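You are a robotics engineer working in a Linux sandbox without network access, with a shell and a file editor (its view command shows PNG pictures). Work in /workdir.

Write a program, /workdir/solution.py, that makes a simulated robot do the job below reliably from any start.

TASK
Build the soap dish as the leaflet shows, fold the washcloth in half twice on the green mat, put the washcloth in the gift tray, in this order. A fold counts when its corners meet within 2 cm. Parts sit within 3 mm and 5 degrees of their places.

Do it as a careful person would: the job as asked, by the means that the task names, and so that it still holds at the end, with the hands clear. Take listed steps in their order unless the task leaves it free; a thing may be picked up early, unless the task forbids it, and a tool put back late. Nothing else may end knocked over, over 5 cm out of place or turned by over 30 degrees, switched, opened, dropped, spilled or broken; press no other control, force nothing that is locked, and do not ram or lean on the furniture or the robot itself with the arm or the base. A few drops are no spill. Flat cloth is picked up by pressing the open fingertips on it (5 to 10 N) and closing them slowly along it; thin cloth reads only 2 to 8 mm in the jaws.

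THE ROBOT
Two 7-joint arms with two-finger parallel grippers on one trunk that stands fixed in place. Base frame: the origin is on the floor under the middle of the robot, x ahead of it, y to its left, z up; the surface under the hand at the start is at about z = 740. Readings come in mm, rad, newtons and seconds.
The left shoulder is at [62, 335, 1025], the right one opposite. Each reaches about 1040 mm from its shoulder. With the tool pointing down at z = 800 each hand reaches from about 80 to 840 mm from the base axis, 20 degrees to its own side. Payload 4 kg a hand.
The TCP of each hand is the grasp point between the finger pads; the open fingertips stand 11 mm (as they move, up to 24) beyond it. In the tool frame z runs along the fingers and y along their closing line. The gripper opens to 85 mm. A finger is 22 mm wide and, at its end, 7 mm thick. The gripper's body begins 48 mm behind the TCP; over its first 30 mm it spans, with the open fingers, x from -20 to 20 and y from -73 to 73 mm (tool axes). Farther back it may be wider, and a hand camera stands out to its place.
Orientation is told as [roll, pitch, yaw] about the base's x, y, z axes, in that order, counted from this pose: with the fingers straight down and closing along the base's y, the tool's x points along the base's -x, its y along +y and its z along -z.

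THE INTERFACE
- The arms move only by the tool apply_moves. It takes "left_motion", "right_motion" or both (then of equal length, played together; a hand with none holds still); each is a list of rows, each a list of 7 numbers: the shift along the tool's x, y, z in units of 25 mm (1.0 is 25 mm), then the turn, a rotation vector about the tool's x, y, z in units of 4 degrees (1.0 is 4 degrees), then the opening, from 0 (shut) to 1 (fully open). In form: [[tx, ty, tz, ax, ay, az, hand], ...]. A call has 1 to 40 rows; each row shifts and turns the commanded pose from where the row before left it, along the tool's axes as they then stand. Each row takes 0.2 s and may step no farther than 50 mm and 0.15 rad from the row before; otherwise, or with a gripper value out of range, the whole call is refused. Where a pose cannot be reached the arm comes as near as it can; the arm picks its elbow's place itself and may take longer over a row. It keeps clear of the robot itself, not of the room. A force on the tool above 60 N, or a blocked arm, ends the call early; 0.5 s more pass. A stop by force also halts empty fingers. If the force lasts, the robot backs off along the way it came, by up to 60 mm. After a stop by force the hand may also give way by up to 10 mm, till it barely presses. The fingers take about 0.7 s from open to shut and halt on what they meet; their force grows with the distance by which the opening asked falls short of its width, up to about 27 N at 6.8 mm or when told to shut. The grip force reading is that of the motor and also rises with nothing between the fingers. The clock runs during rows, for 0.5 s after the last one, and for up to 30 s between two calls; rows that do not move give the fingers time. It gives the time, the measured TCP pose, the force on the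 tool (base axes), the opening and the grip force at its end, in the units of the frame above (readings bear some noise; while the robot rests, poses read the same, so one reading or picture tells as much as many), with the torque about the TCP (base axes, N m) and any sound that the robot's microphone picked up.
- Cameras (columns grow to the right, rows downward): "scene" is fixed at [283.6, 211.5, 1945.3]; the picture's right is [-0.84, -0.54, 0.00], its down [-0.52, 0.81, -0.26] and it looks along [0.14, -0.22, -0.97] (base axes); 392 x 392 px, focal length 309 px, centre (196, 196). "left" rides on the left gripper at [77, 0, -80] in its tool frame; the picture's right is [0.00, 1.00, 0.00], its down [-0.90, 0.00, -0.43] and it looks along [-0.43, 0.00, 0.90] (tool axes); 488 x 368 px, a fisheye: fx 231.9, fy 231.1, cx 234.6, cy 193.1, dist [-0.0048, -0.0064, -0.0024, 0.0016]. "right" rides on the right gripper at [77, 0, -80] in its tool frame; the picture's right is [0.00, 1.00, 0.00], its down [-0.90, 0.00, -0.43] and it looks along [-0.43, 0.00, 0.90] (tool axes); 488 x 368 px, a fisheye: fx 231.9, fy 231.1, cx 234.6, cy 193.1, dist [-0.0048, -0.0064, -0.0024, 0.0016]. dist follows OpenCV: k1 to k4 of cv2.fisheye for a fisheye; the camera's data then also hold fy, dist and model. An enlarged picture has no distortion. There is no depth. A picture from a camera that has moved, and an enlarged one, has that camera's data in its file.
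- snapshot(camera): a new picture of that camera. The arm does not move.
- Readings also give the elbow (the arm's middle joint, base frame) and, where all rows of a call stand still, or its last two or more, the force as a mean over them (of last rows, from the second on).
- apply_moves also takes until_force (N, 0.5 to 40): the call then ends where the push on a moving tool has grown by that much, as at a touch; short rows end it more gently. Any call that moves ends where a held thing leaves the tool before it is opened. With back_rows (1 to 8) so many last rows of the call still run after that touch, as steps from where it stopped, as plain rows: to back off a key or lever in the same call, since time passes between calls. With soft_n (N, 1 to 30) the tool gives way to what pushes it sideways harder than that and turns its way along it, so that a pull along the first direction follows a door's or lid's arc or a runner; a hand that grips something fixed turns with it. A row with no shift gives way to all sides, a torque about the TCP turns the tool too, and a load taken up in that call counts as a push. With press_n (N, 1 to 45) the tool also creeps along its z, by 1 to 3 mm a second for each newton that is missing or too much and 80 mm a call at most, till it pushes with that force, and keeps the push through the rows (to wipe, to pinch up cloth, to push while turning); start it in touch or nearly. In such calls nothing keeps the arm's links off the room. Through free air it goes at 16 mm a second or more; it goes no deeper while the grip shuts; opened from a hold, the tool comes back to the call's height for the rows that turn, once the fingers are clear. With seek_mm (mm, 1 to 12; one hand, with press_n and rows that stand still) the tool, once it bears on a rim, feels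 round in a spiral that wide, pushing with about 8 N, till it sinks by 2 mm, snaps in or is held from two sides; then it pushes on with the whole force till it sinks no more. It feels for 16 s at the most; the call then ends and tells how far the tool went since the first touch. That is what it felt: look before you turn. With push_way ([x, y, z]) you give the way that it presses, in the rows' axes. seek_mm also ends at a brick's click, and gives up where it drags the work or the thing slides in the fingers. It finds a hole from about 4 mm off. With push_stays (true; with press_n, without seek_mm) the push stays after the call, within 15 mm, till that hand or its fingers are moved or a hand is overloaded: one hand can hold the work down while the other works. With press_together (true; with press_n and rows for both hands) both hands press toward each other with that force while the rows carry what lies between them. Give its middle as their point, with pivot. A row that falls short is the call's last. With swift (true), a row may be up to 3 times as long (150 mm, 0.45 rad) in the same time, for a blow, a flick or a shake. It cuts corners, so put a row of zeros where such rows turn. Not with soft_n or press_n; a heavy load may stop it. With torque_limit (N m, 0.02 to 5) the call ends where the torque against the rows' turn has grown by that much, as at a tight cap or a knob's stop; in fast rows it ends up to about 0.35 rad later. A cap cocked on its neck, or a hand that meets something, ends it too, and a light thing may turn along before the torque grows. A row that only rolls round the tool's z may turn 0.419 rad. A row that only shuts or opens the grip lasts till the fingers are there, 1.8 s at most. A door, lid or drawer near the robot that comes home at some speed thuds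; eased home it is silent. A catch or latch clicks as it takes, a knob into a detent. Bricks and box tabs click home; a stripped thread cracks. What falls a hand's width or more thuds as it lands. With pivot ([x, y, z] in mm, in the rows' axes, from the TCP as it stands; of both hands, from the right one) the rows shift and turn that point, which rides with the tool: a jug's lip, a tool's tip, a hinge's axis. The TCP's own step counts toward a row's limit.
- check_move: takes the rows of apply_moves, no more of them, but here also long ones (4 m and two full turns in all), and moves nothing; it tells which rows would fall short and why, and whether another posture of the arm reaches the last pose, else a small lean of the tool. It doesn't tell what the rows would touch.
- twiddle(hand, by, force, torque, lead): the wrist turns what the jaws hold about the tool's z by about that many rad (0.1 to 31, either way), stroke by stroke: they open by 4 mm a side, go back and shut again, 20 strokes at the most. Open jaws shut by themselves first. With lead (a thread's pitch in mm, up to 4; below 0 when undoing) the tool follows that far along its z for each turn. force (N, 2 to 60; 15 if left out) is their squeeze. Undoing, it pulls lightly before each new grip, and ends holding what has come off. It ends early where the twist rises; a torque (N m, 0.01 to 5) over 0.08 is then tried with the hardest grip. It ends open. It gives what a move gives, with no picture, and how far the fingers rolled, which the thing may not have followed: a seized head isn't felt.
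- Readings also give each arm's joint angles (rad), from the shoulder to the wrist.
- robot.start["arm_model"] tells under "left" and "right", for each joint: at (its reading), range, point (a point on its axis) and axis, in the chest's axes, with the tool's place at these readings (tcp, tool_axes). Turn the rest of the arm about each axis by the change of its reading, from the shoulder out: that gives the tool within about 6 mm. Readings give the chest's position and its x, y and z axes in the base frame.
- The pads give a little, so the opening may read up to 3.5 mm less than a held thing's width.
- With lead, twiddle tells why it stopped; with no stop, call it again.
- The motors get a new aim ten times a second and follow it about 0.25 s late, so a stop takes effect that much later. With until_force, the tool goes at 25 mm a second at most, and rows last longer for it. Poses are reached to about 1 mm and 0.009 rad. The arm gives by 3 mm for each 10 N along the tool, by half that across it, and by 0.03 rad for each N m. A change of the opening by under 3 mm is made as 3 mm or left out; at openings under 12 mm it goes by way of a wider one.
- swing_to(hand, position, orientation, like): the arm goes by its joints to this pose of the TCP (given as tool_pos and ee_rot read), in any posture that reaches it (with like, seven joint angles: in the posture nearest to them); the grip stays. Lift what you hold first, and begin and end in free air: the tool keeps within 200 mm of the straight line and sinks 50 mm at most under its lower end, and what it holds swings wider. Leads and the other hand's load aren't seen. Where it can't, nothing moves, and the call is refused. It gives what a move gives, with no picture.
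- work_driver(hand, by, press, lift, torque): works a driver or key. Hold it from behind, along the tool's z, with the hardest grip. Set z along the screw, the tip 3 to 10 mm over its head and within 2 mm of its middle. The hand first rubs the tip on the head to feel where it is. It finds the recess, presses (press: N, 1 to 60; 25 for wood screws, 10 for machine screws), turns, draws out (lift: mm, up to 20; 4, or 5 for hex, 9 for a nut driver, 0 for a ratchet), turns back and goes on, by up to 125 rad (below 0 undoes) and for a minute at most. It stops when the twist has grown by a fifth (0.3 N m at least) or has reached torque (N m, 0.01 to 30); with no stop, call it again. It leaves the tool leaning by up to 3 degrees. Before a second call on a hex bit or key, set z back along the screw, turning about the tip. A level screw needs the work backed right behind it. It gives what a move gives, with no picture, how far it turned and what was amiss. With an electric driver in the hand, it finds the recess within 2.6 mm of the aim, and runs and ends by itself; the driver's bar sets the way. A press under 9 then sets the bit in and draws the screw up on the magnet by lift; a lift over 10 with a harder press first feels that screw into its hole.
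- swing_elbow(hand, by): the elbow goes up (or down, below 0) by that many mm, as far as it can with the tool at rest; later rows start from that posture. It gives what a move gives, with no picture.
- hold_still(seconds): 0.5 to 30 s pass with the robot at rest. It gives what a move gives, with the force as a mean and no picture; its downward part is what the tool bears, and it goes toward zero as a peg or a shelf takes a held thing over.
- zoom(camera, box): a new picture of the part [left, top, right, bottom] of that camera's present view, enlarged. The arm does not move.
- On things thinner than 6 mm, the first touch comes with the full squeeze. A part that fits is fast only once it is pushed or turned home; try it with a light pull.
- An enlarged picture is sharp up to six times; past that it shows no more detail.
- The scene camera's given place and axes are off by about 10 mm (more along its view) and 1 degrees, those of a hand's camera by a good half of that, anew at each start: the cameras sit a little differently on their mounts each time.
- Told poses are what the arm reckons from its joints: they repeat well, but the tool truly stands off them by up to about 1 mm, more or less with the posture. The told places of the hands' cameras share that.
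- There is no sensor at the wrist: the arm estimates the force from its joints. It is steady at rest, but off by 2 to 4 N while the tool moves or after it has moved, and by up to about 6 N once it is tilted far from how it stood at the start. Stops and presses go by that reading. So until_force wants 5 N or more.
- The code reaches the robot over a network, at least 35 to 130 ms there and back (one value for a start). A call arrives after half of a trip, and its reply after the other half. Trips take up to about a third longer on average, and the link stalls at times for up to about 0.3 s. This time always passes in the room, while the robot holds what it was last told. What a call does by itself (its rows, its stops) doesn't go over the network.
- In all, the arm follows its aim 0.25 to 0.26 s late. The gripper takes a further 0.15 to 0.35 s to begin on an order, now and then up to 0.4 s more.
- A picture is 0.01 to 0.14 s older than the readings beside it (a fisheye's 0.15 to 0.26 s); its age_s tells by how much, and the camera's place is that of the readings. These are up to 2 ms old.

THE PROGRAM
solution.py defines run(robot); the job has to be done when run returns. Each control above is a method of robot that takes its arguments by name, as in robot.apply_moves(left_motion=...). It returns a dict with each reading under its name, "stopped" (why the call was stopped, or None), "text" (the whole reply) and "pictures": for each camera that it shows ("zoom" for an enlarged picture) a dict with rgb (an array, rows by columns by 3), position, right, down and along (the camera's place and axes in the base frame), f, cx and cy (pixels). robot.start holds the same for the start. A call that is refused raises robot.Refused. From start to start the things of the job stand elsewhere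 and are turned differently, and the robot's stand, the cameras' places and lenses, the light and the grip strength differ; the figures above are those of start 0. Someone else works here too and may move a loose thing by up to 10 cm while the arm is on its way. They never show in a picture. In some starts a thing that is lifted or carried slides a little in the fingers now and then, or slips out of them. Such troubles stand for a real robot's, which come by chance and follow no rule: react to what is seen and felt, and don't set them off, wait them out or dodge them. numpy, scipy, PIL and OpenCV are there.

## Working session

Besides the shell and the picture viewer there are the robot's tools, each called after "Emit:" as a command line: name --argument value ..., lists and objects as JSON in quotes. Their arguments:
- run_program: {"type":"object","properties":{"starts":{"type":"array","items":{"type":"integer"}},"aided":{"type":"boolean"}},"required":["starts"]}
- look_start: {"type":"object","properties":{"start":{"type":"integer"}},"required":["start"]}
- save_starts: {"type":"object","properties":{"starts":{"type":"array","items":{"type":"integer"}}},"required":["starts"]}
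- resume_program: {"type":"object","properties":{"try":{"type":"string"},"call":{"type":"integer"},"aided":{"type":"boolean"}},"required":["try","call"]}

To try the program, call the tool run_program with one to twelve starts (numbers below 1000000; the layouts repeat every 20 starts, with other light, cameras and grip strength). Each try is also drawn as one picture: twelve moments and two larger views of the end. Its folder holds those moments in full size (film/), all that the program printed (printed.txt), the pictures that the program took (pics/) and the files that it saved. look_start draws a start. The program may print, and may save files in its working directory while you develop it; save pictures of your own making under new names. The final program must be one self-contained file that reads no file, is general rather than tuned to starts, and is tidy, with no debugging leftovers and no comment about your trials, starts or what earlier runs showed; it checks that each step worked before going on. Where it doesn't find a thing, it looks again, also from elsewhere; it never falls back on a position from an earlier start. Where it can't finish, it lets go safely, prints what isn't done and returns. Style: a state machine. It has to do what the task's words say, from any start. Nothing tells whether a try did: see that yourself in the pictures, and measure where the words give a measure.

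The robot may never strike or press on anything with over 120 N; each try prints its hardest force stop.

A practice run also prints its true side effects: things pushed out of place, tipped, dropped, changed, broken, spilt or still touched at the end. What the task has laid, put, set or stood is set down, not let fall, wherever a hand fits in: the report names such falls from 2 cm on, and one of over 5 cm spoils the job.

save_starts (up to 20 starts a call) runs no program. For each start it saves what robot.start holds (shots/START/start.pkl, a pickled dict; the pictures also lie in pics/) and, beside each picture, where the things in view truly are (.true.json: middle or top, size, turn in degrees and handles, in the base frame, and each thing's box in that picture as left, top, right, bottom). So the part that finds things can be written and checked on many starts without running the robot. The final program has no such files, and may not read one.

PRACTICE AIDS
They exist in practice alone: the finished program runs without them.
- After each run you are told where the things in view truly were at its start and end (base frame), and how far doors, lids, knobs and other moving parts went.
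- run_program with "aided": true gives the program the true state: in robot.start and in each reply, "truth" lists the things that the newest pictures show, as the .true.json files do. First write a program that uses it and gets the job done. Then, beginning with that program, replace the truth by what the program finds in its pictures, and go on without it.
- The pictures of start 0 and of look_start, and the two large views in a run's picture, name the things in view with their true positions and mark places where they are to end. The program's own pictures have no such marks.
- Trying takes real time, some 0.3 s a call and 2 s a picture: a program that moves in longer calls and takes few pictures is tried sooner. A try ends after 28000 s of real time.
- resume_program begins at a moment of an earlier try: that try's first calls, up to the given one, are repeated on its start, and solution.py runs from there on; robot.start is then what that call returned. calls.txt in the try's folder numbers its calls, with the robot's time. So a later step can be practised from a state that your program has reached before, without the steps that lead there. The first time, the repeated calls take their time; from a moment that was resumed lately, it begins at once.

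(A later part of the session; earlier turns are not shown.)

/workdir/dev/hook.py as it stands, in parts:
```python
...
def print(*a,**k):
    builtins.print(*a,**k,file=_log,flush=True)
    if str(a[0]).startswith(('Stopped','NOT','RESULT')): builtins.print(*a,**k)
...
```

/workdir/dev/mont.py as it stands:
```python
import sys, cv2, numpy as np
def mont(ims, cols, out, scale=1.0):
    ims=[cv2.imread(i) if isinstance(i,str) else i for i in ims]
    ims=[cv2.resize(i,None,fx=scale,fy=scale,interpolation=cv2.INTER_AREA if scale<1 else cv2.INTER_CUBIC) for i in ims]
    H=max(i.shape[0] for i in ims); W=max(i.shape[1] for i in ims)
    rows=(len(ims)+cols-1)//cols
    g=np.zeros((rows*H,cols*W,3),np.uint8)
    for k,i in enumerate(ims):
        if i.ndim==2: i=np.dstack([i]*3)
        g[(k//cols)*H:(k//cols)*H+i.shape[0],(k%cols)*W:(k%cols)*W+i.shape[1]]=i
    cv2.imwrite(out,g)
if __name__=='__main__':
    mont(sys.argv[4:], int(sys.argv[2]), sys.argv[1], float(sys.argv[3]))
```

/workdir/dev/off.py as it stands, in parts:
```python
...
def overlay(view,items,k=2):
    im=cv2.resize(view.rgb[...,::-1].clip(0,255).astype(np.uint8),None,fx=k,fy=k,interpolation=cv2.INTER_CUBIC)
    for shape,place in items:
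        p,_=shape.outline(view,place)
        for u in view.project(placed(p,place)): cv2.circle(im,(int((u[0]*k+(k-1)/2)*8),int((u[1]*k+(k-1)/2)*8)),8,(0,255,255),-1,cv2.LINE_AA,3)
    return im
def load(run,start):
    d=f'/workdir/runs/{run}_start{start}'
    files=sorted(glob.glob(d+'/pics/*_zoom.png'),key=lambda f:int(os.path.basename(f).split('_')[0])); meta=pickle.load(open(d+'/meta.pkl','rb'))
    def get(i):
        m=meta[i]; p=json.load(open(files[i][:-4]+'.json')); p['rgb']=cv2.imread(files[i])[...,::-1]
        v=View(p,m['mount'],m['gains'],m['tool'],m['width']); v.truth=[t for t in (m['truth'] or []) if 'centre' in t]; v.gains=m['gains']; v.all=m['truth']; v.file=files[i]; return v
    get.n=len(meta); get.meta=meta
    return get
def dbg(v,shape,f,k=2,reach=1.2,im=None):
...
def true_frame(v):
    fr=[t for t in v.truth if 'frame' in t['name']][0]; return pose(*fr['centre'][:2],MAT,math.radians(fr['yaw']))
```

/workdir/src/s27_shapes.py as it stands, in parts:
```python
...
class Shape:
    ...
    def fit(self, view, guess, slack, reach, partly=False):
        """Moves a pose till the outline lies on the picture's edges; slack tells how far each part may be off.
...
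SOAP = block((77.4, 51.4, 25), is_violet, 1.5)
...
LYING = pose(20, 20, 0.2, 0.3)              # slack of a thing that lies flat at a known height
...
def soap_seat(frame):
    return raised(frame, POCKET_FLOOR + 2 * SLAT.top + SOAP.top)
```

```bash
cd /workdir; cat dev/base.py dev/e1.py dev/hook.py dev/build.sh dev/e4.py dev/off.py dev/m.sh dev/pk.sh dev/lg.sh
```

```text
import math, time
import numpy as np
import cv2
from scipy.spatial.transform import Rotation as Rot

R0 = np.diag([-1.0, 1.0, -1.0])
PI = math.pi
def rpy2R(rpy):
    return Rot.from_euler('xyz', rpy).as_matrix() @ R0
def P(x, y, z, yaw=0.0, pitch=0.0, roll=0.0):
    return np.array([x, y, z, roll, pitch, yaw], float)
def fit_yaw(yaw, near, period=PI, lo=-0.2, hi=5.3):
    c = [yaw + k*period for k in range(-8, 9)]
    c = [a for a in c if lo <= a <= hi] or c
    return min(c, key=lambda a: abs(a-near))

class Bot:
    def __init__(s, robot):
        s.r = robot
        s.last = robot.start if 'left_tool_pos' in robot.start else robot.hold_still(seconds=0.5)
        s.grip = {h: min(1.0, s.last[h+'_width']/85.0) for h in ('left','right')}
    def pose(s, h):
        r = list(s.last[h+'_ee_rot'])
        p = s.last[h+'_tool_pos']; sg = 1 if h=='left' else -1
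        est = PI + math.atan2(p[1]-sg*330, p[0]-60) - sg*s.last[h+'_joint angles'][6]
        r[2] = est + (r[2]-est+PI)%(2*PI)-PI
        return np.array(list(s.last[h+'_tool_pos'])+r, float)
    def rows(s, h, path):
        a = s.pose(h); p, R = a[:3], rpy2R(a[3:])
        out = []
        for (b, g) in path:
            Q = rpy2R(b[3:])
            d = R.T @ (b[:3] - p) / 25.0
            w = Rot.from_matrix(R.T @ Q).as_rotvec() / math.radians(4)
            out.append([*map(float, d), *map(float, w), float(g)])
            p, R = b[:3], Q
        return out
    def line(s, h, b, g=None, step=40.0, n=None, ang=0.135, a=None):
        a = s.pose(h) if a is None else a
        g = s.grip[h] if g is None else g
        if n is None:
            n = max(1, math.ceil(np.linalg.norm(b[:3]-a[:3])/step), math.ceil(np.linalg.norm(b[3:]-a[3:])*1.1/ang))
        return [(a + (b-a)*(i/n), g) for i in range(1, n+1)]
    def play(s, paths, **kw):
        n = max(len(v) for v in paths.values())
        for a in range(0, n, 40):
            args = {}
            for h, path in paths.items():
                path = path + [path[-1]]*(n-len(path))
                args[h+'_motion'] = s.rows(h, path[a:a+40])
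                s.grip[h] = path[min(n, a+40)-1][1]
            s.last = s.r.apply_moves(**args, **kw)
            for l in s.last['text'].split('\n'):
                if 'reach' in l or 'heard' in l or 'sound' in l or 'left the' in l: print('  !!', l)
            if s.last['stopped']: break
        return s.last
    def go(s, h, b, g=None, step=40.0, n=None, **kw):
        return s.play({h: s.line(h, b, g, step, n)}, **kw)
    def both(s, bl, br, gl=None, gr=None, step=40.0, **kw):
        n = max(len(s.line('left', bl, gl, step)), len(s.line('right', br, gr, step)))
        return s.play({'left': s.line('left', bl, gl, n=n), 'right': s.line('right', br, gr, n=n)}, **kw)
    def hand(s, h, gs, **kw):
        s.last = s.r.apply_moves(**{h+'_motion': [[0,0,0,0,0,0,float(g)] for g in gs]}, **kw)
        s.grip[h] = float(gs[-1])
        return s.last
def cloth(r):
    for t in r.get('truth', []):
        if t['name']=='washcloth': return t
def pc(r, tag=''):
    c = cloth(r)
    if c: print('  cloth', tag, np.array(c['own_corners']).astype(int).tolist(), 'open', c['lies_open'], 'top', c['top_z'])
def short(r,h):
    return f"t={r['t']} {h} pos={r[h+'_tool_pos']} rot={r[h+'_ee_rot']} F={r[h+'_contact_force']} w={r[h+'_width']} gf={r[h+'_gripper_force']} stop={r['stopped']}"
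_SC=[]
def scene_zoom(robot, p, half=250):
    if not _SC: _SC.append(robot.start['pictures']['scene'] if 'scene' in robot.start.get('pictures',{}) else robot.snapshot(camera='scene')['pictures']['scene'])
    c=_SC[0]
    d = np.array(p)-c['position']; z = d@c['along']
    u = c['cx']+c['f']*(d@c['right'])/z; v = c['cy']+c['f']*(d@c['down'])/z
    s = c['f']*half/z
    return robot.zoom(camera='scene', box=[max(0,u-s),max(0,v-s),min(392,u+s),min(392,v+s)])
def look_at(eye, target, yaw=None):
    eye=np.array(eye,float); d=np.array(target,float)-eye
    yaw = math.atan2(d[1],d[0]) if yaw is None else yaw
    if yaw < -0.75: yaw += 2*PI
    tilt = math.atan2(math.hypot(d[0],d[1]), -d[2])
    pitch = 0.4446 - tilt - 0.15
    Q = rpy2R([0,pitch,yaw])
    return P(*(eye - Q@np.array([77,0,-80.])), yaw, pitch)
def project(pic, pts):
    d = np.asarray(pts, float) - pic['position']
    x, y, z = d@pic['right'], d@pic['down'], d@pic['along']
    if pic.get('model') == 'fisheye':
        r = np.hypot(x, y) + 1e-9; th = np.arctan2(r, z); k = pic['dist']; t2 = th*th
        td = th*(1+t2*(k[0]+t2*(k[1]+t2*(k[2]+t2*k[3]))))
        return np.stack([pic['cx']+pic['f']*td*x/r, pic['cy']+pic['fy']*td*y/r], -1)
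    z = np.maximum(z, 1e-3)
    return np.stack([pic['cx']+pic['f']*x/z, pic['cy']+pic['f']*y/z], -1)
def ortho(pic, c, half, z, res=1.0):
    n = int(2*half/res); a = (np.arange(n)-(n-1)/2)*res
    X, Y = np.meshgrid(c[0]+a, c[1]+a, indexing='ij')
    uv = project(pic, np.stack([X, Y, np.full_like(X, z)], -1)).astype(np.float32) - 0.5
    return cv2.remap(pic['rgb'], uv[...,0], uv[...,1], cv2.INTER_LINEAR), X, Y
def pink(rgb):
    f = rgb.astype(np.float32)+1
    return (f[...,0] > 1.15*f[...,1]) & (f[...,2] > 0.9*f[...,1]) & (f[...,0] > 50) & (f[...,0]>f[...,2])
def top_look(b, h, c, yaw, height=330, half=200, other=None):
    Q = rpy2R([0, 0.25, yaw]); eye = np.array([c[0], c[1], 740+height])
    p = P(*(eye - Q@np.array([77,0,-80.])), yaw, 0.25)
    if other is None: b.go(h, p)
    elif h=='left': b.both(p, other)
    else: b.both(other, p)
    r = b.r.zoom(camera=h, box=[234-125, 150-125, 234+125, 150+125])
    return r
def inward(pic, k):
    im, X, Y = ortho(pic, k, 50, k[2])
    m = pink(im) & (np.hypot(X-k[0], Y-k[1]) < 45)
    v = np.array([X[m].mean()-k[0], Y[m].mean()-k[1]])
    return v/np.linalg.norm(v)
def save_top(pic, c, name, r=None, half=230):
    im, X, Y = ortho(pic, c, half, 744)
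    im = np.ascontiguousarray(im[::-1, ::-1, ::-1])
    t = cloth(r) if r else None
    if t:
        for i,k in enumerate(t['own_corners']):
            q=(int(half-(k[1]-c[1])), int(half-(k[0]-c[0])))
            cv2.circle(im, q, 3, (0,255,255), -1); cv2.putText(im, f'{i}:{k[2]-740:.0f}', (q[0]+4,q[1]-4+12*(i%2)), 0, 0.4, (255,255,0))
    cv2.imwrite(name, im)
def mat(robot):
    return np.array([t for t in robot.start['truth'] if t['name']=='green mat'][0]['top'])
def pinch(b, poses, opening=0.45, press=7, rows=8):
    hs = list(poses)
    def mv(dz, **kw):
        ps = {h: poses[h]+np.array([0,0,dz,0,0,0]) for h in hs}
        if len(hs)==2: return b.both(ps['left'], ps['right'], opening, opening, **kw)
        return b.go(hs[0], ps[hs[0]], opening, **kw)
    mv(70); mv(8)
    for h in hs:
        b.go(h, poses[h]+np.array([0,0,-10,0,0,0]), n=5, until_force=6)
        r = b.hand(h, list(np.linspace(opening,0,rows+1)[1:])+[0,0], press_n=press)
        print(short(r,h))
def ang(v): return math.atan2(v[1], v[0])
def wrap(a): return (a+PI)%(2*PI)-PI
def unit(a): return np.array([math.cos(a), math.sin(a)])
def rot2(a): return np.array([[math.cos(a),-math.sin(a)],[math.sin(a),math.cos(a)]])
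def chain(b, h, poses, g=None, step=30, ns=None):
    a=b.pose(h); out=[]
    for i,p in enumerate(poses):
        out+=b.line(h,p,g,step,a=a,n=None if ns is None else ns[i]); a=p
    return out
def chain2(b, L, R, step=30, gl=None, gr=None, **kw):
    al,ar=b.pose('left'),b.pose('right'); ns=[]
    for l,r in zip(L,R):
        ns.append(max(len(b.line('left',l,a=al,step=step)),len(b.line('right',r,a=ar,step=step)))); al,ar=l,r
    return b.play({'left':chain(b,'left',L,gl,ns=ns),'right':chain(b,'right',R,gr,ns=ns)}, **kw)

def az(h, p): return math.atan2(p[1]-(330 if h=='left' else -330), p[0]-60)
def fy(h, p, yaw, near=None, period=PI):
    a=az(h,p)
    return fit_yaw(yaw, a+PI if near is None else near, period, a+0.45, a+2*PI-0.45)
def look(b, h, c, name=None, yaw=None, height=300, other=None):
    r = top_look(b,h,c,fy(h,c,0,b.pose(h)[5],PI/2) if yaw is None else yaw,height=height,other=other); pc(r,name)
    if name: save_top(r['pictures']['zoom'],c,name+'.png',r,half=180)
    return r['pictures']['zoom'], np.array(cloth(r)['own_corners'])

_FR=[[432.0, -258.0], [333.0, -227.0], [411.0, -317.0], [434.0, -207.0], [507.0, -84.0], [434.0, -139.0], [440.0, -342.0], [381.0, -215.0], [332.0, -294.0], [384.0, -295.0], [537.0, -375.0], [338.0, -264.0], [420.0, -295.0], [374.0, -292.0], [377.0, -307.0], [370.0, -263.0], [487.0, -182.0], [482.0, -249.0], [417.0, -390.0], [478.0, -205.0]]
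def layout(robot):
    c=[t for t in robot.start['truth'] if t['name']=='soap dish frame'][0]['centre'][:2]
    return int(np.argmin(np.linalg.norm(np.array(_FR)-c,axis=1)))

def home(b):
    for h,p in (('left',(430,230,1000)),('right',(430,-330,1000))):
        b.last=b.r.swing_to(hand=h,position=list(p),orientation=[0,0,PI],like=[0,0.4,0,1.5,0,1.2,0])
    print(b.last['t'],b.last['left_joint angles'],b.last['right_joint angles'],b.last['left_elbow'],b.last['right_elbow'])
def pinch(b, poses, opening=0.45, press=7, rows=8, hover=70):
    hs = list(poses)
    dz=lambda p,d: p+np.array([0,0,d,0,0,0])
    n=max(len(b.line(h,dz(poses[h],hover))) for h in hs)
    b.play({h: b.line(h,dz(poses[h],hover),opening,n=n)+b.line(h,dz(poses[h],4),opening,n=3,a=dz(poses[h],hover)) for h in hs})
    for h in hs:
        b.go(h, dz(poses[h],-10), n=3, until_force=6)
    rw=[[0,0,0,0,0,0,float(g)] for g in list(np.linspace(opening,0,rows+1)[1:])+[0,0]]
    b.last=r=b.r.apply_moves(**{h+'_motion':rw for h in hs}, press_n=press)
    for h in hs: b.grip[h]=0
    print('  pinch',r['t'],[(r[h+'_tool_pos'][2],r[h+'_width'],r[h+'_gripper_force']) for h in hs])
def release(b, hs, g=0.45, up=80):
    b.play({h:[(b.pose(h),g)]*4+b.line(h,b.pose(h)+np.array([0,0,up,0,0,0]),g,n=4) for h in hs})
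def spread(b, robot, M):
    c = cloth(robot.start); C=np.array(c['own_corners']); cen=np.array(c['centre'][:2])
    e=C[3,:2]-C[2,:2]; turn=wrap(-PI/2-ang(e)); mid=(C[2,:2]+C[3,:2])/2
    W=np.array([M[0]-185,M[1]+200])
    cen2=W+rot2(turn)@(cen-mid)
    yaw=fy('left',cen,ang(e)-PI/2,PI+0.5)
    b.go('left',P(*cen,850,yaw),0.8)
    b.go('left',P(*cen,775,yaw))
    r=b.go('left',P(*cen,750,yaw),n=5,until_force=6)
    z=b.pose('left')[2]
    r=b.go('left',P(*cen2,z,yaw+turn),step=15,press_n=5)
    b.go('left',P(*cen2,860,yaw+turn))
    pic,C=look(b,'left',cen2,'top0')
    po={}; a_in={}
    for h,k in (('left',C[2]),('right',C[3])):
        inw=inward(pic,k); a_in[h]=ang(inw)
        po[h]=P(*(k[:2]+inw*23),768,fy(h,k,a_in[h]-PI/2))
    pinch(b,po,0.48)
    yl=po['left'][5]+wrap(-3*PI/4-a_in['left']); yr=po['right'][5]+wrap(3*PI/4-a_in['right'])
    hw=110; x0=M[0]-365+20; yc=W[1]
    wp=[(W[0]-30,1040),(x0-10,1040),(x0+10,1000),(x0+222,790),(x0+230,772)]
    r=chain2(b,[P(x,yc+hw,z,yl) for x,z in wp],[P(x,yc-hw,z,yr) for x,z in wp],step=28)
    release(b,['left','right'])
    return np.array([x0+125,yc])
def dz(p,d): return p+np.array([0,0,d,0,0,0])
def pinch(b, poses, opening=0.45, press=7, rows=8, hover=70, anchor=None):
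    hs = list(poses)
    n=max(len(b.line(h,dz(poses[h],hover))) for h in hs)
    b.play({h: b.line(h,dz(poses[h],hover),opening,n=n)+b.line(h,dz(poses[h],4),opening,n=3,a=dz(poses[h],hover)) for h in hs})
    for h in hs:
        b.go(h, dz(poses[h],-14), n=3, until_force=6)
    args={}
    for h in hs:
        s=0.0
        if anchor: s=(rpy2R(poses[h][3:])[:2,1]@anchor[h])*(opening*85-5)/2/rows/25
        args[h+'_motion']=[[0,s,0,0,0,0,float(g)] for g in np.linspace(opening,0,rows+1)[1:]]+[[0,0,0,0,0,0,0]]*2
    b.last=r=b.r.apply_moves(**args, press_n=press)
    for h in hs: b.grip[h]=0
    print('  pinch',r['t'],[(r[h+'_tool_pos'][2],r[h+'_width'],r[h+'_gripper_force']) for h in hs])
def spread(b, robot, M):
    c = cloth(robot.start); C=np.array(c['own_corners']); cen=np.array(c['centre'][:2])
    e=C[3,:2]-C[2,:2]; turn=wrap(-PI/2-ang(e)); mid=(C[2,:2]+C[3,:2])/2
    W=np.array([M[0]-195,min(M[1]+200,190)])
    cen2=W+rot2(turn)@(cen-mid)
    yaw=fy('left',cen,ang(e)-PI/2,PI+0.5)
    b.go('left',P(*cen,850,yaw),0.8)
    b.go('left',P(*cen,775,yaw))
    r=b.go('left',P(*cen,750,yaw),n=5,until_force=6)
    z=b.pose('left')[2]
    r=b.go('left',P(*cen2,z,yaw+turn),step=15,press_n=5)
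    b.go('left',P(*cen2,860,yaw+turn))
    pic,C=look(b,'left',cen2,'top0')
    po={}; a_in={}
    for h,k in (('left',C[2]),('right',C[3])):
        inw=inward(pic,k); a_in[h]=ang(inw)
        po[h]=P(*(k[:2]+inw*20),768,fy(h,k,a_in[h]-PI/2))
    pinch(b,po,0.48,anchor={h:unit(a_in[h]) for h in a_in})
    b.r.zoom(camera='left',box=[174,160,294,280])
    yl=po['left'][5]+wrap(-3*PI/4-a_in['left']); yr=po['right'][5]+wrap(3*PI/4-a_in['right'])
    x0=M[0]-365+30; yc=W[1]
    wp=[(W[0]-20,85,850),(W[0]-50,100,1035),(x0-10,103,1035),(x0+10,103,1000),(x0+214,103,790),(x0+222,103,772)]
    r=chain2(b,[P(x,yc+w,z,yl) for x,w,z in wp],[P(x,yc-w,z,yr) for x,w,z in wp],step=28)
    release(b,['left','right'])
    return np.array([x0+125,yc])
def corners_err(C):
    return np.round(np.linalg.norm(C[:,None,:2]-C[None,:,:2],axis=2).max())
def side_look(b,h,k,d,name,dist=150,height=60):
    eye=np.array([*(k[:2]+unit(d)*dist),740+height+70])
    p=look_at(eye,[k[0],k[1],750]); p[5]=fy(h,p,p[5],period=2*PI)
    b.play({h:chain(b,h,[dz(p,60),p],step=45)})
    r=b.r.zoom(camera=h,box=[234-75,158-60,234+75,158+90])
    cv2.imwrite(name+'.png',cv2.resize(r['pictures']['zoom']['rgb'][::-1,::-1,::-1],(360,360),interpolation=cv2.INTER_AREA))
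    b.go(h,dz(p,100))
def run(robot):
    t0=time.time()
    b = Bot(robot); M=mat(robot); k=layout(robot); V=k%4
    tray=[t for t in robot.start['truth'] if t['name']=='gift tray'][0]
    home(b)
    cen=spread(b,robot,M)
    park=P(400,-250,950,b.pose('right')[5])
    pic,C=look(b,'left',cen,'top1',other=park)
    if cloth(b.r.zoom(camera='left',box=[100,20,370,290]))['lies_open']<0.95: return
    C=C[:,:2]; cen=C.mean(0)
    ex=((C[2]+C[3])-(C[0]+C[1])); ex/=np.linalg.norm(ex); ey=np.array([-ex[1],ex[0]]); a=ang(ex)
    yl=a+1.5*PI; yr=a+PI/2
    gl=(C[1]+C[2])/2-ey*22; gr=(C[0]+C[3])/2+ey*22
    pinch(b,{'left':P(*gl,768,yl),'right':P(*gr,768,yr)},0.45)
    wp=[(-40,860),(-100,905),(-135,905),(-105,880),(20,795),(60,774)]
    chain2(b,[P(*(gl+ex*d),z,yl) for d,z in wp],[P(*(gr+ex*d),z,yr) for d,z in wp],step=22)
    release(b,['left','right'])
    pic,C=look(b,'left',cen,'top2',other=park)
    C=C[:,:2]; print('FOLD1',C[1]-C[2],C[0]-C[3])
    im,X,Y=ortho(pic,cen,220,748); m=pink(im); cen=np.array([X[m].mean(),Y[m].mean()])
    ey=(C[1]+C[2]-C[0]-C[3]); ey/=np.linalg.norm(ey); a=ang(ey); ex=unit(a-PI/2)
    mid=C.mean(0); g=cen+ey*((mid-cen)@ey)
    yaw=a+PI/2   # tool y = -ey
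    if V<2:
        pinch(b,{'left':P(*g,772,yaw)},0.7 if V==0 else 0.55,press=10 if V==0 else 7,rows=12)
        # roll>0: fingertips toward tool +y = -ey
        ro=0.6 if V==0 else 0.0
        wp=[(0,915,0),(-110,915,ro),(-60,885,ro),(60,800,ro),(100,780,ro)]
        b.play({'left':chain(b,'left',[P(*(g+ey*d),z,yaw,0,r) for d,z,r in wp],step=22)})
        release(b,['left'],0.55); fold=ey; c2=g+ey*45
    else:
        e=g+ey*(133-14)-ex*(0 if V==2 else 20)
        pinch(b,{'left':P(*e,772,yaw)},0.5,anchor={'left':-ey})
        e=b.pose('left')[:2]
        D=266-32-45; L=[]
        ro=0 if V==2 else -0.6
        for t in np.linspace(0,1,13)[1:]:
            d=D*(1-math.cos(PI*t))/2; z=772+85*math.sin(PI*t)+16*t
            L.append(P(*(e-ey*d),z,yaw,0,ro*t))
        b.play({'left':chain(b,'left',L,step=20)})
        b.r.zoom(camera='left',box=[134,110,334,310])
        b.hand('left',[0.5]*4)
        b.r.zoom(camera='left',box=[134,110,334,310])
        b.go('left',L[-1]+np.array([*(-ey*80),0,0,0,0]),step=10)
        release(b,['left'],0.5); fold=ey; c2=g-ey*60
    pic,C=look(b,'left',c2,'top3')
    print('FOLD2',V,corners_err(C))
    im,X,Y=ortho(pic,c2,220,752); m=pink(im); pts=np.stack([X[m],Y[m]],1); cen=pts.mean(0)
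    b.go('left',P(430,330,1000,PI))
    side_look(b,'right',C.mean(0),-PI/2-0.3,'side3')
    # carry
    g=cen+fold*(np.percentile((pts-cen)@fold,99.7)-12)
    yaw=fy('right',g,ang(fold)+PI/2,PI)
    pinch(b,{'right':P(*g,776,yaw)},0.6,anchor={'right':-fold})
    g=b.pose('right')[:2]
    T=np.array(tray['top'][:2]); ta=math.radians(tray['yaw']); ta=ang(fold)+(ta-ang(fold)+PI/2)%PI-PI/2; td=unit(ta); y2=yaw+ta-ang(fold)
    L=[P(*(g-fold*50),850,yaw),P(*(g-fold*90),915,yaw),P(*(T-td*70),925,y2),P(*(T-td*50),885,y2),P(*(T+td*45),800,y2),P(*(T+td*60),782,y2)]
    b.play({'right':chain(b,'right',L[:3],step=25)})
    scene_zoom(robot,L[2][:3]-[0,0,60],130)
    b.play({'right':chain(b,'right',L[3:],step=15)})
    release(b,['right'],0.6)
    pic,C=look(b,'right',T,'top4',height=260)
    print('TRAY',V,corners_err(C),'real',time.time()-t0)

import builtins
_log=open('log.txt','w')
def print(*a,**k):
    builtins.print(*a,**k,file=_log,flush=True)
    if str(a[0]).startswith(('Stopped','NOT','RESULT')): builtins.print(*a,**k)
np.set_printoptions(precision=2,suppress=True,linewidth=200)
import pickle
_meta=[]
_look=Arms.look
def _wrapped(self,hand,*a,**k):
    v=_look(self,hand,*a,**k)
    _meta.append(dict(hand=hand,mount=self.mount[hand].copy(),gains=self.gains[hand].copy(),tool=v.tool,width=v.width,truth=self.truth,t=self.reading['t']))
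    pickle.dump(_meta,open('meta.pkl','wb')); print('      [view %d]'%(len(_meta)-1))
    return v
Arms.look=_wrapped

def _dish_result(job):
    T=[]
    for h,c in (('right',job.frame),):
        job.arms.travel('right',lookout(c,250,PI),rest=1); job.arms.look('right',c,200); T=job.arms.truth or []
    fr=[t for t in T if 'frame' in t['name']]
    if not fr: return
    f=pose(*fr[0]['centre'][:2],MAT,math.radians(fr[0]['yaw'])); o=[]
    for t in T:
        if t['name']=='wooden slat' or 'soap bar' in t['name']:
            l=(np.array(t['centre'])-f[:3])@axes_of(f); o.append((round(l[0]),round(l[1]),round(l[2]),t['tilt'],round(wrap(t['yaw']-fr[0]['yaw'],90))))
    print('RESULT',[x for x in sorted(o) if not (abs(x[1])<=1 and x[2]==19 and x[3]==0)],len(o),{k[:9]:v for k,v in job.visits.items() if v>1})
#!/bin/bash
# build.sh [extra files...] : dev build; build.sh final : stripped
cd /workdir
if [ "$1" == final ]; then cat src/s*.py | grep -v '#DEV' | cat -s > /tmp/f.py; python3 dev/tidy.py /tmp/f.py > solution.py; else cat src/s*.py "$@" > solution.py; fi
python3 -m py_compile solution.py
def run(robot):
    j=Job(robot); j.run()
    if not j.holding: _dish_result(j)
import glob,pickle,json,sys,os
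sys.path.insert(0,'/workdir/dev')
from mont import mont
exec(''.join(open(f).read() for f in sorted(glob.glob('/workdir/src/s*.py'))))
np.set_printoptions(precision=2,suppress=True,linewidth=200)
def overlay(view,items,k=2):
    im=cv2.resize(view.rgb[...,::-1].clip(0,255).astype(np.uint8),None,fx=k,fy=k,interpolation=cv2.INTER_CUBIC)
    for shape,place in items:
        p,_=shape.outline(view,place)
        for u in view.project(placed(p,place)): cv2.circle(im,(int((u[0]*k+(k-1)/2)*8),int((u[1]*k+(k-1)/2)*8)),8,(0,255,255),-1,cv2.LINE_AA,3)
    return im
def load(run,start):
    d=f'/workdir/runs/{run}_start{start}'
    files=sorted(glob.glob(d+'/pics/*_zoom.png'),key=lambda f:int(os.path.basename(f).split('_')[0])); meta=pickle.load(open(d+'/meta.pkl','rb'))
    def get(i):
        m=meta[i]; p=json.load(open(files[i][:-4]+'.json')); p['rgb']=cv2.imread(files[i])[...,::-1]
        v=View(p,m['mount'],m['gains'],m['tool'],m['width']); v.truth=[t for t in (m['truth'] or []) if 'centre' in t]; v.gains=m['gains']; v.all=m['truth']; v.file=files[i]; return v
    get.n=len(meta); get.meta=meta
    return get
def dbg(v,shape,f,k=2,reach=1.2,im=None):
    if im is None: im=cv2.resize(v.rgb[...,::-1].clip(0,255).astype(np.uint8),None,fx=k,fy=k,interpolation=cv2.INTER_CUBIC)
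    r=shape.edges(v,f,reach)
    if r is None: return im
    p,o,e,w,found=r
    for u,ee,ok in zip(v.project(placed(p,f)),e,found):
        cv2.circle(im,(int(u[0]*k),int(u[1]*k)),2,(0,255,255) if ok else (255,0,0),-1)
        if ok: cv2.circle(im,(int(ee[0]*k),int(ee[1]*k)),1,(0,0,255),-1)
    return im
def true_frame(v):
    fr=[t for t in v.truth if 'frame' in t['name']][0]; return pose(*fr['centre'][:2],MAT,math.radians(fr['yaw']))
#!/bin/bash
# m.sh RUN scale name1 name2 ... : rows = names, columns = starts
R=$1; S=$2; shift; shift
D=$(ls -d runs/${R}_start* | sort -V); N=$(echo "$D" | wc -l); F=""
for n in "$@"; do for d in $D; do [ -f $d/$n ] && F="$F $d/$n" || F="$F dev/blank.png"; done; done
python3 dev/mont.py v/a.png ${COLS:-$N} $S $F; echo $D
#!/bin/bash
grep -E 'TEST|lump \[|soap \[|close|take|LOST|aside \[|!!|short by|TRUE' runs/$1_start$2/log.txt | tr -s ' ' | sed 's/Grip(turn=\([0-9.]\{1,3\}\)[0-9]*, size=[0-9]*, opening=\([0-9]*\), bite=\([0-9]*\), shift=\([-0-9.]*\), lean=\([-0-9.]*\))/G(\1,\2,\3,\4,\5)/; s/\([0-9]\{3\}\)\.[0-9]*/\1/g; s/(\[-\?[0-9]*, -\?[01], 19\], \(0\|180\)),\? \?//g; s/ TRUE \[\]//; s/!! .*out of reach.*short by/REACH/' | cut -c1-110 | tr '\n' '|' | sed 's/| lump/\nlump/g; s/| close/\nclose/g; s/||*/|/g' | sed -n "${3:-1,\$}p"; echo
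#!/bin/bash
# lg.sh RUN START [sed range] [width] [split state]
cat runs/$1_start$2/log.txt | tr -s ' ' | sed 's/^ \[view \([0-9]*\)\]/v\1/; s/Grip(turn=\([0-9.]\{1,3\}\)[0-9]*, size=[0-9]*, opening=\([0-9]*\), bite=[0-9]*, shift=\([-0-9.]*\), lean=\([-0-9.]*\))/G(\1,\2,\3,\4)/' | tr '\n' '|' | sed "s/|\(${5:-inspect_dish}\)/\n\1/g" | cut -c1-${4:-600} | sed -n "${3:-1,\$}p"; echo
```

```bash
cd /workdir; grep -E 'soap \[|held|short by|frame \[' runs/017_start5/log.txt | tail -36 | tr -s ' ' | cut -c1-120; echo; dev/pk.sh 017 9 | tail -22 | cut -c1-260
```

```text
 short by [0.1 0.1 0.1]
 frame [-0.1 -1.6 -0.1] grade 1.00
 soap [0. 0. 0. 0. 0. 0.] 0.0
 held [ 0.2 -0.2 -0. ] 0.70
 frame [-0.1 -0.6 -0. ] grade 0.99
 short by [ 0.3 0.1 -1.8]
 frame [-0.1 0.1 0.1] grade 1.00
 soap [ 0.33 2. -0.2 0. 0. -0. ] 0.9641483516483517
 held [-0.6 -0.3 0. ] 0.99
 frame [ 0. -0.6 -0. ] grade 0.98
 short by [-0.1 0.1 -1.1]
 frame [ 0.2 -0.1 0. ] grade 0.98
 soap [ 0.09 2.2 -0.19 0. 0. -0. ] 0.9641483516483517
 held [ 0.3 -0.3 0. ] 0.99
 frame [-0.1 -0.1 0. ] grade 0.97
 short by [ 1. 0.4 -0.5]
 frame [ 0. -0. 0.] grade 1.00
 soap [ 1.16 2.88 -0.08 0. 0. -0. ] 0.8927197802197802
 held [-0.2 -0.3 0. ] 0.99
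 frame [-0.2 -0.1 -0. ] grade 0.97
 short by [ 0.7 1.2 -0.6]
 frame [-0.1 0. 0.1] grade 1.00
 soap [ 0.16 2.54 -0.16 0. 0. -0. ] 0.928434065934066
 held [-0.3 -0.3 0. ] 1.00
 frame [ 0. -0.1 -0. ] grade 0.97
 short by [ 0.2 -0.2 -1. ]
 frame [ 0. -0.1 0.1] grade 0.99
 soap [ 0.44 1.91 -0.22 0. 0. -0. ] 0.9641483516483517
 held [-0.6 0.1 0. ] 0.99
 frame [-0.1 -0.2 -0. ] grade 0.97
 short by [ 0.4 0.4 -0.9]
 frame [-0.3 0. -0. ] grade 0.94
 soap [ 0.5 2.1 -0.25 0. 0. 0. ] 0.9641483516483517
 held [ 0.2 -0. 0. ] 0.99
 frame [-0.1 -0.1 -0. ] grade 0.97
 short by [ 0.9 -0.5 -1.1]

close 0.81 [ 528 -307 744 0. 0.2 1.35] 6.0 (0, 12, 22, 7, 0, 0, 0)| REACH 19.0 mm and 0.087 rad)
close 0.18 [ 289 -372 741 0. 0.21 2.84] 6.0 (1.6, 67.0, 77.0, 6.0, 0.0, 0.0, -0.5)
close 0.26 [ 303 -169 740 0. -0.06 1.5 ] 9.0 (1.6, 67.0, 77.0, 6.0, 0.0, 0.0, -0.5)
close 0.34 [ 340 -278 739 0. 0.37 2.88] 6.0 (1.6, 67.0, 77.0, 6.0, 0.0, 0.0, -0.5)| REACH 6.0 mm and 0.052 rad)
close 0.94 [ 552 -277 749 0. 0.05 1.59] 9.0 (0, 12, 22, 7, 0, 0, 0)| REACH 17.0 mm and 0.105 rad)| take 52.3 22.0| REACH 14.0 mm and 0.105 rad)| REACH 25.0 mm and 0.105 rad)| REACH 16.0 mm and 0.105 rad)
close 0.14 [ 531 -292 776 0. 0.31 1.51] 9.0 (0, 12, 22, 7, 0, 0, 0)| REACH 14.0 mm and 0.105 rad)
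close 0.26 [ 459 -568 744 0. 0.02 0.01] 6.0 (1.6, 67.0, 77.0, 6.0, 0.0, 0.0, -0.5)
close 0.14 [ 334 -368 750 0. -0.1 0.94] 6.0 (0, 12, 22, 7, 0, 0, 0)
close 0.57 [ 389 -566 802 0. 0.1 0. ] 9.0 (0, 12, 22, 7, 0, 0, 0)
close 0.38 [ 339 -571 747 0. 0.04 0.04] 6.0 (1.6, 67.0, 77.0, 6.0, 0.0, 0.0, -0.5)
close 0.00 [ 834 -234 769 0. 0.02 0.24] 9.0 (0, 12, 22, 7, 0, 0, 0)
close 0.09 [ 896 -239 775 0. -0.12 0.08] 6.0 (0, 12, 22, 7, 0, 0, 0)
lump [ 877 -237 760 0. 0. 0.14] 25 (0, 14, 30, 7, 0, 0, 0) 788| take 2.1 0.0|
close 0.49 [ 475 -568 748 0. -0.04 0.01] 6.0 (1.6, 67.0, 77.0, 3.0, 0.0, 0.0, 0.8)
close 0.15 [ 536 -307 740 0. -0.03 1.55] 9.0 (1.6, 67.0, 77.0, 6.0, 0.0, 0.0, -0.5)| REACH 3.0 mm and 0.052 rad)
close 0.49 [ 312 -503 809 0. 0.1 1.57] 9.0 (0, 12, 22, 7, 0, 0, 0)
close 0.44 [315 -0.97 799 0. -0.11 1.57] 9.0 (0, 12, 22, 7, 0, 0, 0)| REACH 17.0 mm and 0.087 rad)
close 0.65 [ 553 -274 749 0. -0.04 1.6 ] 9.0 (0, 12, 17, 7, 14, 0, 0)| REACH 20.0 mm and 0.105 rad)| REACH 36.0 mm and 0.087 rad)
close 0.86 [ 531 -305 745 0. -0.04 1.34] 6.0 (1.6, 67.0, 77.0, 3.0, 0.0, 0.0, 0.8)| REACH 9.0 mm and 0.122 rad)
lump [ 541 -296 760 0. 0. 1.33] 37 (1.6, 67.0, 85.0, 7.0, 0.0, 10.0, 0.0) 748| take 8.1 85.6|
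close 0.39 [ 343 -568 758 0. 0.13 -0. ] 6.0 (0, 12, 22, 7, 0, 0, 0)
close 0.25 [ 549 -306 760 0. -0.01 1.28] 9.0 (1.6, 67.0, 77.0, 6.0, 0.0, 0.0, -0.5)| REACH 5.0 mm and 0.105 rad)|
```

```bash
cd /workdir; cat dev/e5.py; tail -50 runs/017_start9/log.txt | cut -c1-110
```

```text
# deliberate mis-aims and drops
class Test(Job):
    def set_slat(self):
        k=POCKETS.index(self.empty[0]); self.seen=getattr(self,'seen',set()); arms=self.arms
        if k in self.seen: return Job.set_slat(self)
        self.seen.add(k)
        goal=self.line_up(lambda frame: seat(frame, self.empty[0]))
        if goal is None: return self.put_aside
        sgn=1 if int(self.tray[0])%2 else -1
        off=[None,None,(0,0,0),(0,2.8,0),None,None][k]
        print('    TEST',k,off,sgn)
        if off is None:
            if k==0: arms.go('right',pose(*((self.frame[:2]+self.tray[:2])/2),goal[2]+28,goal[5]+0.5))
            else: arms.go('right',goal+pose(*turned([5,(12 if k!=5 else -30)*sgn],goal[5]),26,0.5*sgn))
            arms.grip('right',40); self.holding=None; arms.go('right',raised(arms.place('right'),30)); return self.inspect_dish
        goal=goal+pose(*turned(np.array(off[:2])*sgn,goal[5]),0,off[2]*sgn)
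        arms.go('right', raised(goal, 17), raised(goal, RIM + 3), step=10)
        arms.go('right', raised(goal, -1.5), step=1.7, until_force=5)
        print('    short by', (arms.place('right') - goal).round(1)[:3])
        self.let_go(4,30); self.just_set=(k!=3)
        return self.inspect_dish
    def inspect_dish(self):
        r=Job.inspect_dish(self)
        print('    TRUE',[(np.round((np.array(t['centre'])-self.frame[:3])@axes_of(self.frame)).astype(int).tolist(),t['tilt']) for t in self.arms.truth if t['name']=='wooden slat' and 'centre' in t and length(np.array(t['centre'][:2])-self.frame[:2])<110])
        return r
def run(robot):
    j=Test(robot); j.run()
    if not j.holding: _dish_result(j)
    tray [-0.2 -0.2] grade 1.00 1
    patch [ 543. -292.] 1.33 104 37
      [view 227]
    patch [ 525. -306.] 1.33 68 25
      [view 228]
    patch [ 541. -291.] 1.33 104 40
      [view 229]
    patch [ 541. -253.] 1.57 39 35
      [view 230]
    patch [ 482. -564.] 3.14 292 17
      [view 231]
    patch [ 547. -292.] 1.34 103 41
    patch [ 850. -179.] 1.83 99 13
    patch [ 830. -149.] 1.84 33 6
      [view 232]
    patch [ 514. -286.] 1.57 30 9
      [view 233]
pick_part 987.4
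      [view 234]
    close 0.25 [ 549.8  -306.21  760.09    0.     -0.01    1.28] 9.0 (1.6, 67.0, 77.0, 6.0, 0.0, 0.0, -0.5)
grab_lump 991.2
  !! right hand out of reach, approached as far as the arm can: row 13 (row 13: joint 6, 7 at its end (1 is at
      [view 235]
    patch [ 546. -282.] 1.33 84 36
find_parts 994.7
      [view 236]
    tray [0.2 0.3] grade 0.99 1
    patch [ 543. -291.] 1.33 104 37
      [view 237]
    patch [ 524. -306.] 1.34 67 25
      [view 238]
    patch [ 542. -291.] 1.33 104 40
      [view 239]
    patch [ 541. -253.] 1.57 40 35
      [view 240]
    patch [ 483. -563.] 3.14 293 17
    patch [ 521. -342.] 3.14 20 16
      [view 241]
    patch [ 547. -292.] 1.33 103 41
    patch [ 849. -171.] 1.84 77 12
      [view 242]
    patch [ 513. -289.] 1.57 28 9
      [view 243]
pick_part 1021.6
Stopped: too many tries at pick part
NOT done: build the soap dish
NOT done: fold the washcloth twice
NOT done: put the washcloth in the tray
      [view 244]
RESULT [(-72, 210, 14, 0, 15), (-66, 301, 17, 0, 15), (-35, 196, 11, 90, 0)] 7 {'inspect_d': 20, 'find_part': 
```

```bash
cd /workdir; grep -n '!!' runs/017_start9/log.txt | head -8 | cut -c1-200; grep -c '!!' runs/017_start*/log.txt runs/016_start*/log.txt; ls runs/017_start9 | head; grep -n "out of reach" -r runs/017_start9/calls.txt | head -3 | cut -c1-400; head -c 1500 runs/017_start9/calls.txt
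```

```text
321:  !! right hand out of reach, approached as far as the arm can: row 9 (row 9: joint 4 at its end (1 is at the shoulder); short by 1.0 mm and 0.105 rad)
324:  !! right hand out of reach, approached as far as the arm can: row 1 (row 1: joint 4 at its end (1 is at the shoulder); short by 5.0 mm and 0.105 rad)
325:  !! right hand out of reach, approached as far as the arm can: row 2 (row 2: joint 4 at its end (1 is at the shoulder); short by 4.0 mm and 0.035 rad)
327:  !! right hand out of reach, approached as far as the arm can: row 1 (row 1: joint 4 at its end (1 is at the shoulder); short by 4.0 mm and 0.052 rad)
335:  !! right hand out of reach, approached as far as the arm can: row 6 (row 6: joint 7 at its end (1 is at the shoulder); short by 5.0 mm and 0.035 rad)
336:  !! right hand out of reach, approached as far as the arm can: row 2 (row 2: joint 6, 7 at its end (1 is at the shoulder); short by 5.0 mm and 0.017 rad)
345:  !! right hand out of reach, approached as far as the arm can: row 10 (row 10: joint 6, 7 at its end (1 is at the shoulder); short by 3.0 mm and 0.105 rad)
349:  !! right hand out of reach, approached as far as the arm can: row 1 (row 1: joint 6, 7 at its end (1 is at the shoulder); short by 19.0 mm and 0.087 rad)
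runs/017_start2/log.txt:0
runs/017_start5/log.txt:1
runs/017_start7/log.txt:1
runs/017_start9/log.txt:20
runs/016_start2/log.txt:0
runs/016_start5/log.txt:2
runs/016_start7/log.txt:2
runs/016_start8/log.txt:1
runs/016_start9/log.txt:0
calls.txt
film
film.png
log.txt
meta.pkl
pics
printed.txt
solution.py
1 1.1 s hold_still
2 1.1 s snapshot
3 1.2 s snapshot
4 9.7 s swing_to
5 18.1 s swing_to
6 21.5 s apply_moves
7 21.6 s zoom
8 21.7 s zoom
9 25.1 s apply_moves
10 25.2 s zoom
11 25.3 s zoom
12 28.7 s apply_moves
13 28.7 s zoom
14 28.8 s zoom
15 32.6 s apply_moves
16 34.5 s apply_moves
17 34.6 s zoom
18 36.7 s apply_moves
19 36.8 s zoom
20 37.8 s zoom
21 39.6 s apply_moves
22 39.7 s zoom
23 42.1 s apply_moves
24 42.2 s zoom
25 44.7 s apply_moves
26 44.8 s zoom
27 46.3 s apply_moves
28 48.7 s apply_moves
29 49.9 s apply_moves
30 51.5 s apply_moves
31 54.0 s apply_moves
32 54.1 s zoom
33 54.2 s zoom
34 55.9 s apply_moves
35 57.1 s apply_moves
36 57.9 s apply_moves
37 60.0 s apply_moves
38 60.1 s zoom
39 62.6 s apply_moves
40 62.7 s zoom
41 65.2 s apply_moves
42 65.2 s zoom
43 66.3 s apply_moves
44 68.7 s apply_moves
45 70.0 s apply_moves
46 71.6 s apply_moves
47 74.4 s apply_moves
48 74.5 s zoom
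49 74.6 s zoom
50 75.6 s apply_moves
51 77.7 s apply_moves
52 78.9 s apply_moves
53 79.9 s apply_moves
54 81.7 s apply_moves
55 81.7 s zoom
56 84.2 s apply_moves
57 84.3 s zoom
58 86.6 s apply_moves
59 86.9 s zoom
60 88.4 s apply_moves
61 90.8 s apply_moves
62 92.0 s apply_moves
63 93.5 s apply_moves
64 96.1 s apply_moves
65 96.2 s zoom
66 96.3 s zoom
67 98.0 s apply_moves
68 99.1 s apply_moves
69 99.9 s apply_moves
70 102.1 s apply_moves
71 102.2 s zoom
72 104.4 s apply_moves
73 104.5 s zoom
74 105.7 s apply_moves
75 106.7 s apply_moves
76 108.9 s apply_moves
77 110.2 s apply_moves
78 111
```

```bash
cd /workdir; cat > /tmp/a.py <<'E'
import sys; sys.path.insert(0,'dev')
exec(open('dev/off.py').read())
g=load('017',9)
ims=[overlay(g(i),[],1) for i in (235,236,242,231)]
g=load('017',5); n=g.n
import re
L=open('runs/017_start5/log.txt').read().split('\n')
idx=[i for i,l in enumerate(L) if 'soap [' in l]
k=int(re.findall(r'\d+',L[idx[-1]-1])[0]); v=g(k); fr=true_frame(v)
so=[t for t in v.truth if 'soap bar' in t['name']][0]; print(so, fr)
s,gr=SOAP.fit(v,soap_seat(fr),LYING,10.0); print(s,gr, v.eye)
ims.append(dbg(v,SOAP,s,2))
ims=[cv2.resize(i,(400,400)) for i in ims[:4]]+[cv2.resize(ims[4],(800,800))]
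cv2.imwrite('v/a.png',np.hstack([np.vstack([np.hstack(ims[:2]),np.hstack(ims[2:4])]),ims[4]]))
E
python3 /tmp/a.py
```

```text
{'name': 'violet soap bar', 'centre': [458.0, -142.0, 780.0], 'size': [78.0, 52.0, 25.0], 'yaw': 92.0, 'tilt': 0, 'foot_top_z': [768.0, 793.0]} [ 457.   -144.    740.      0.      0.     -1.54]
[ 457.48 -141.48  780.25    0.      0.     -1.54] 0.9641483516483517 [ 461.24 -142.18  913.96]
```

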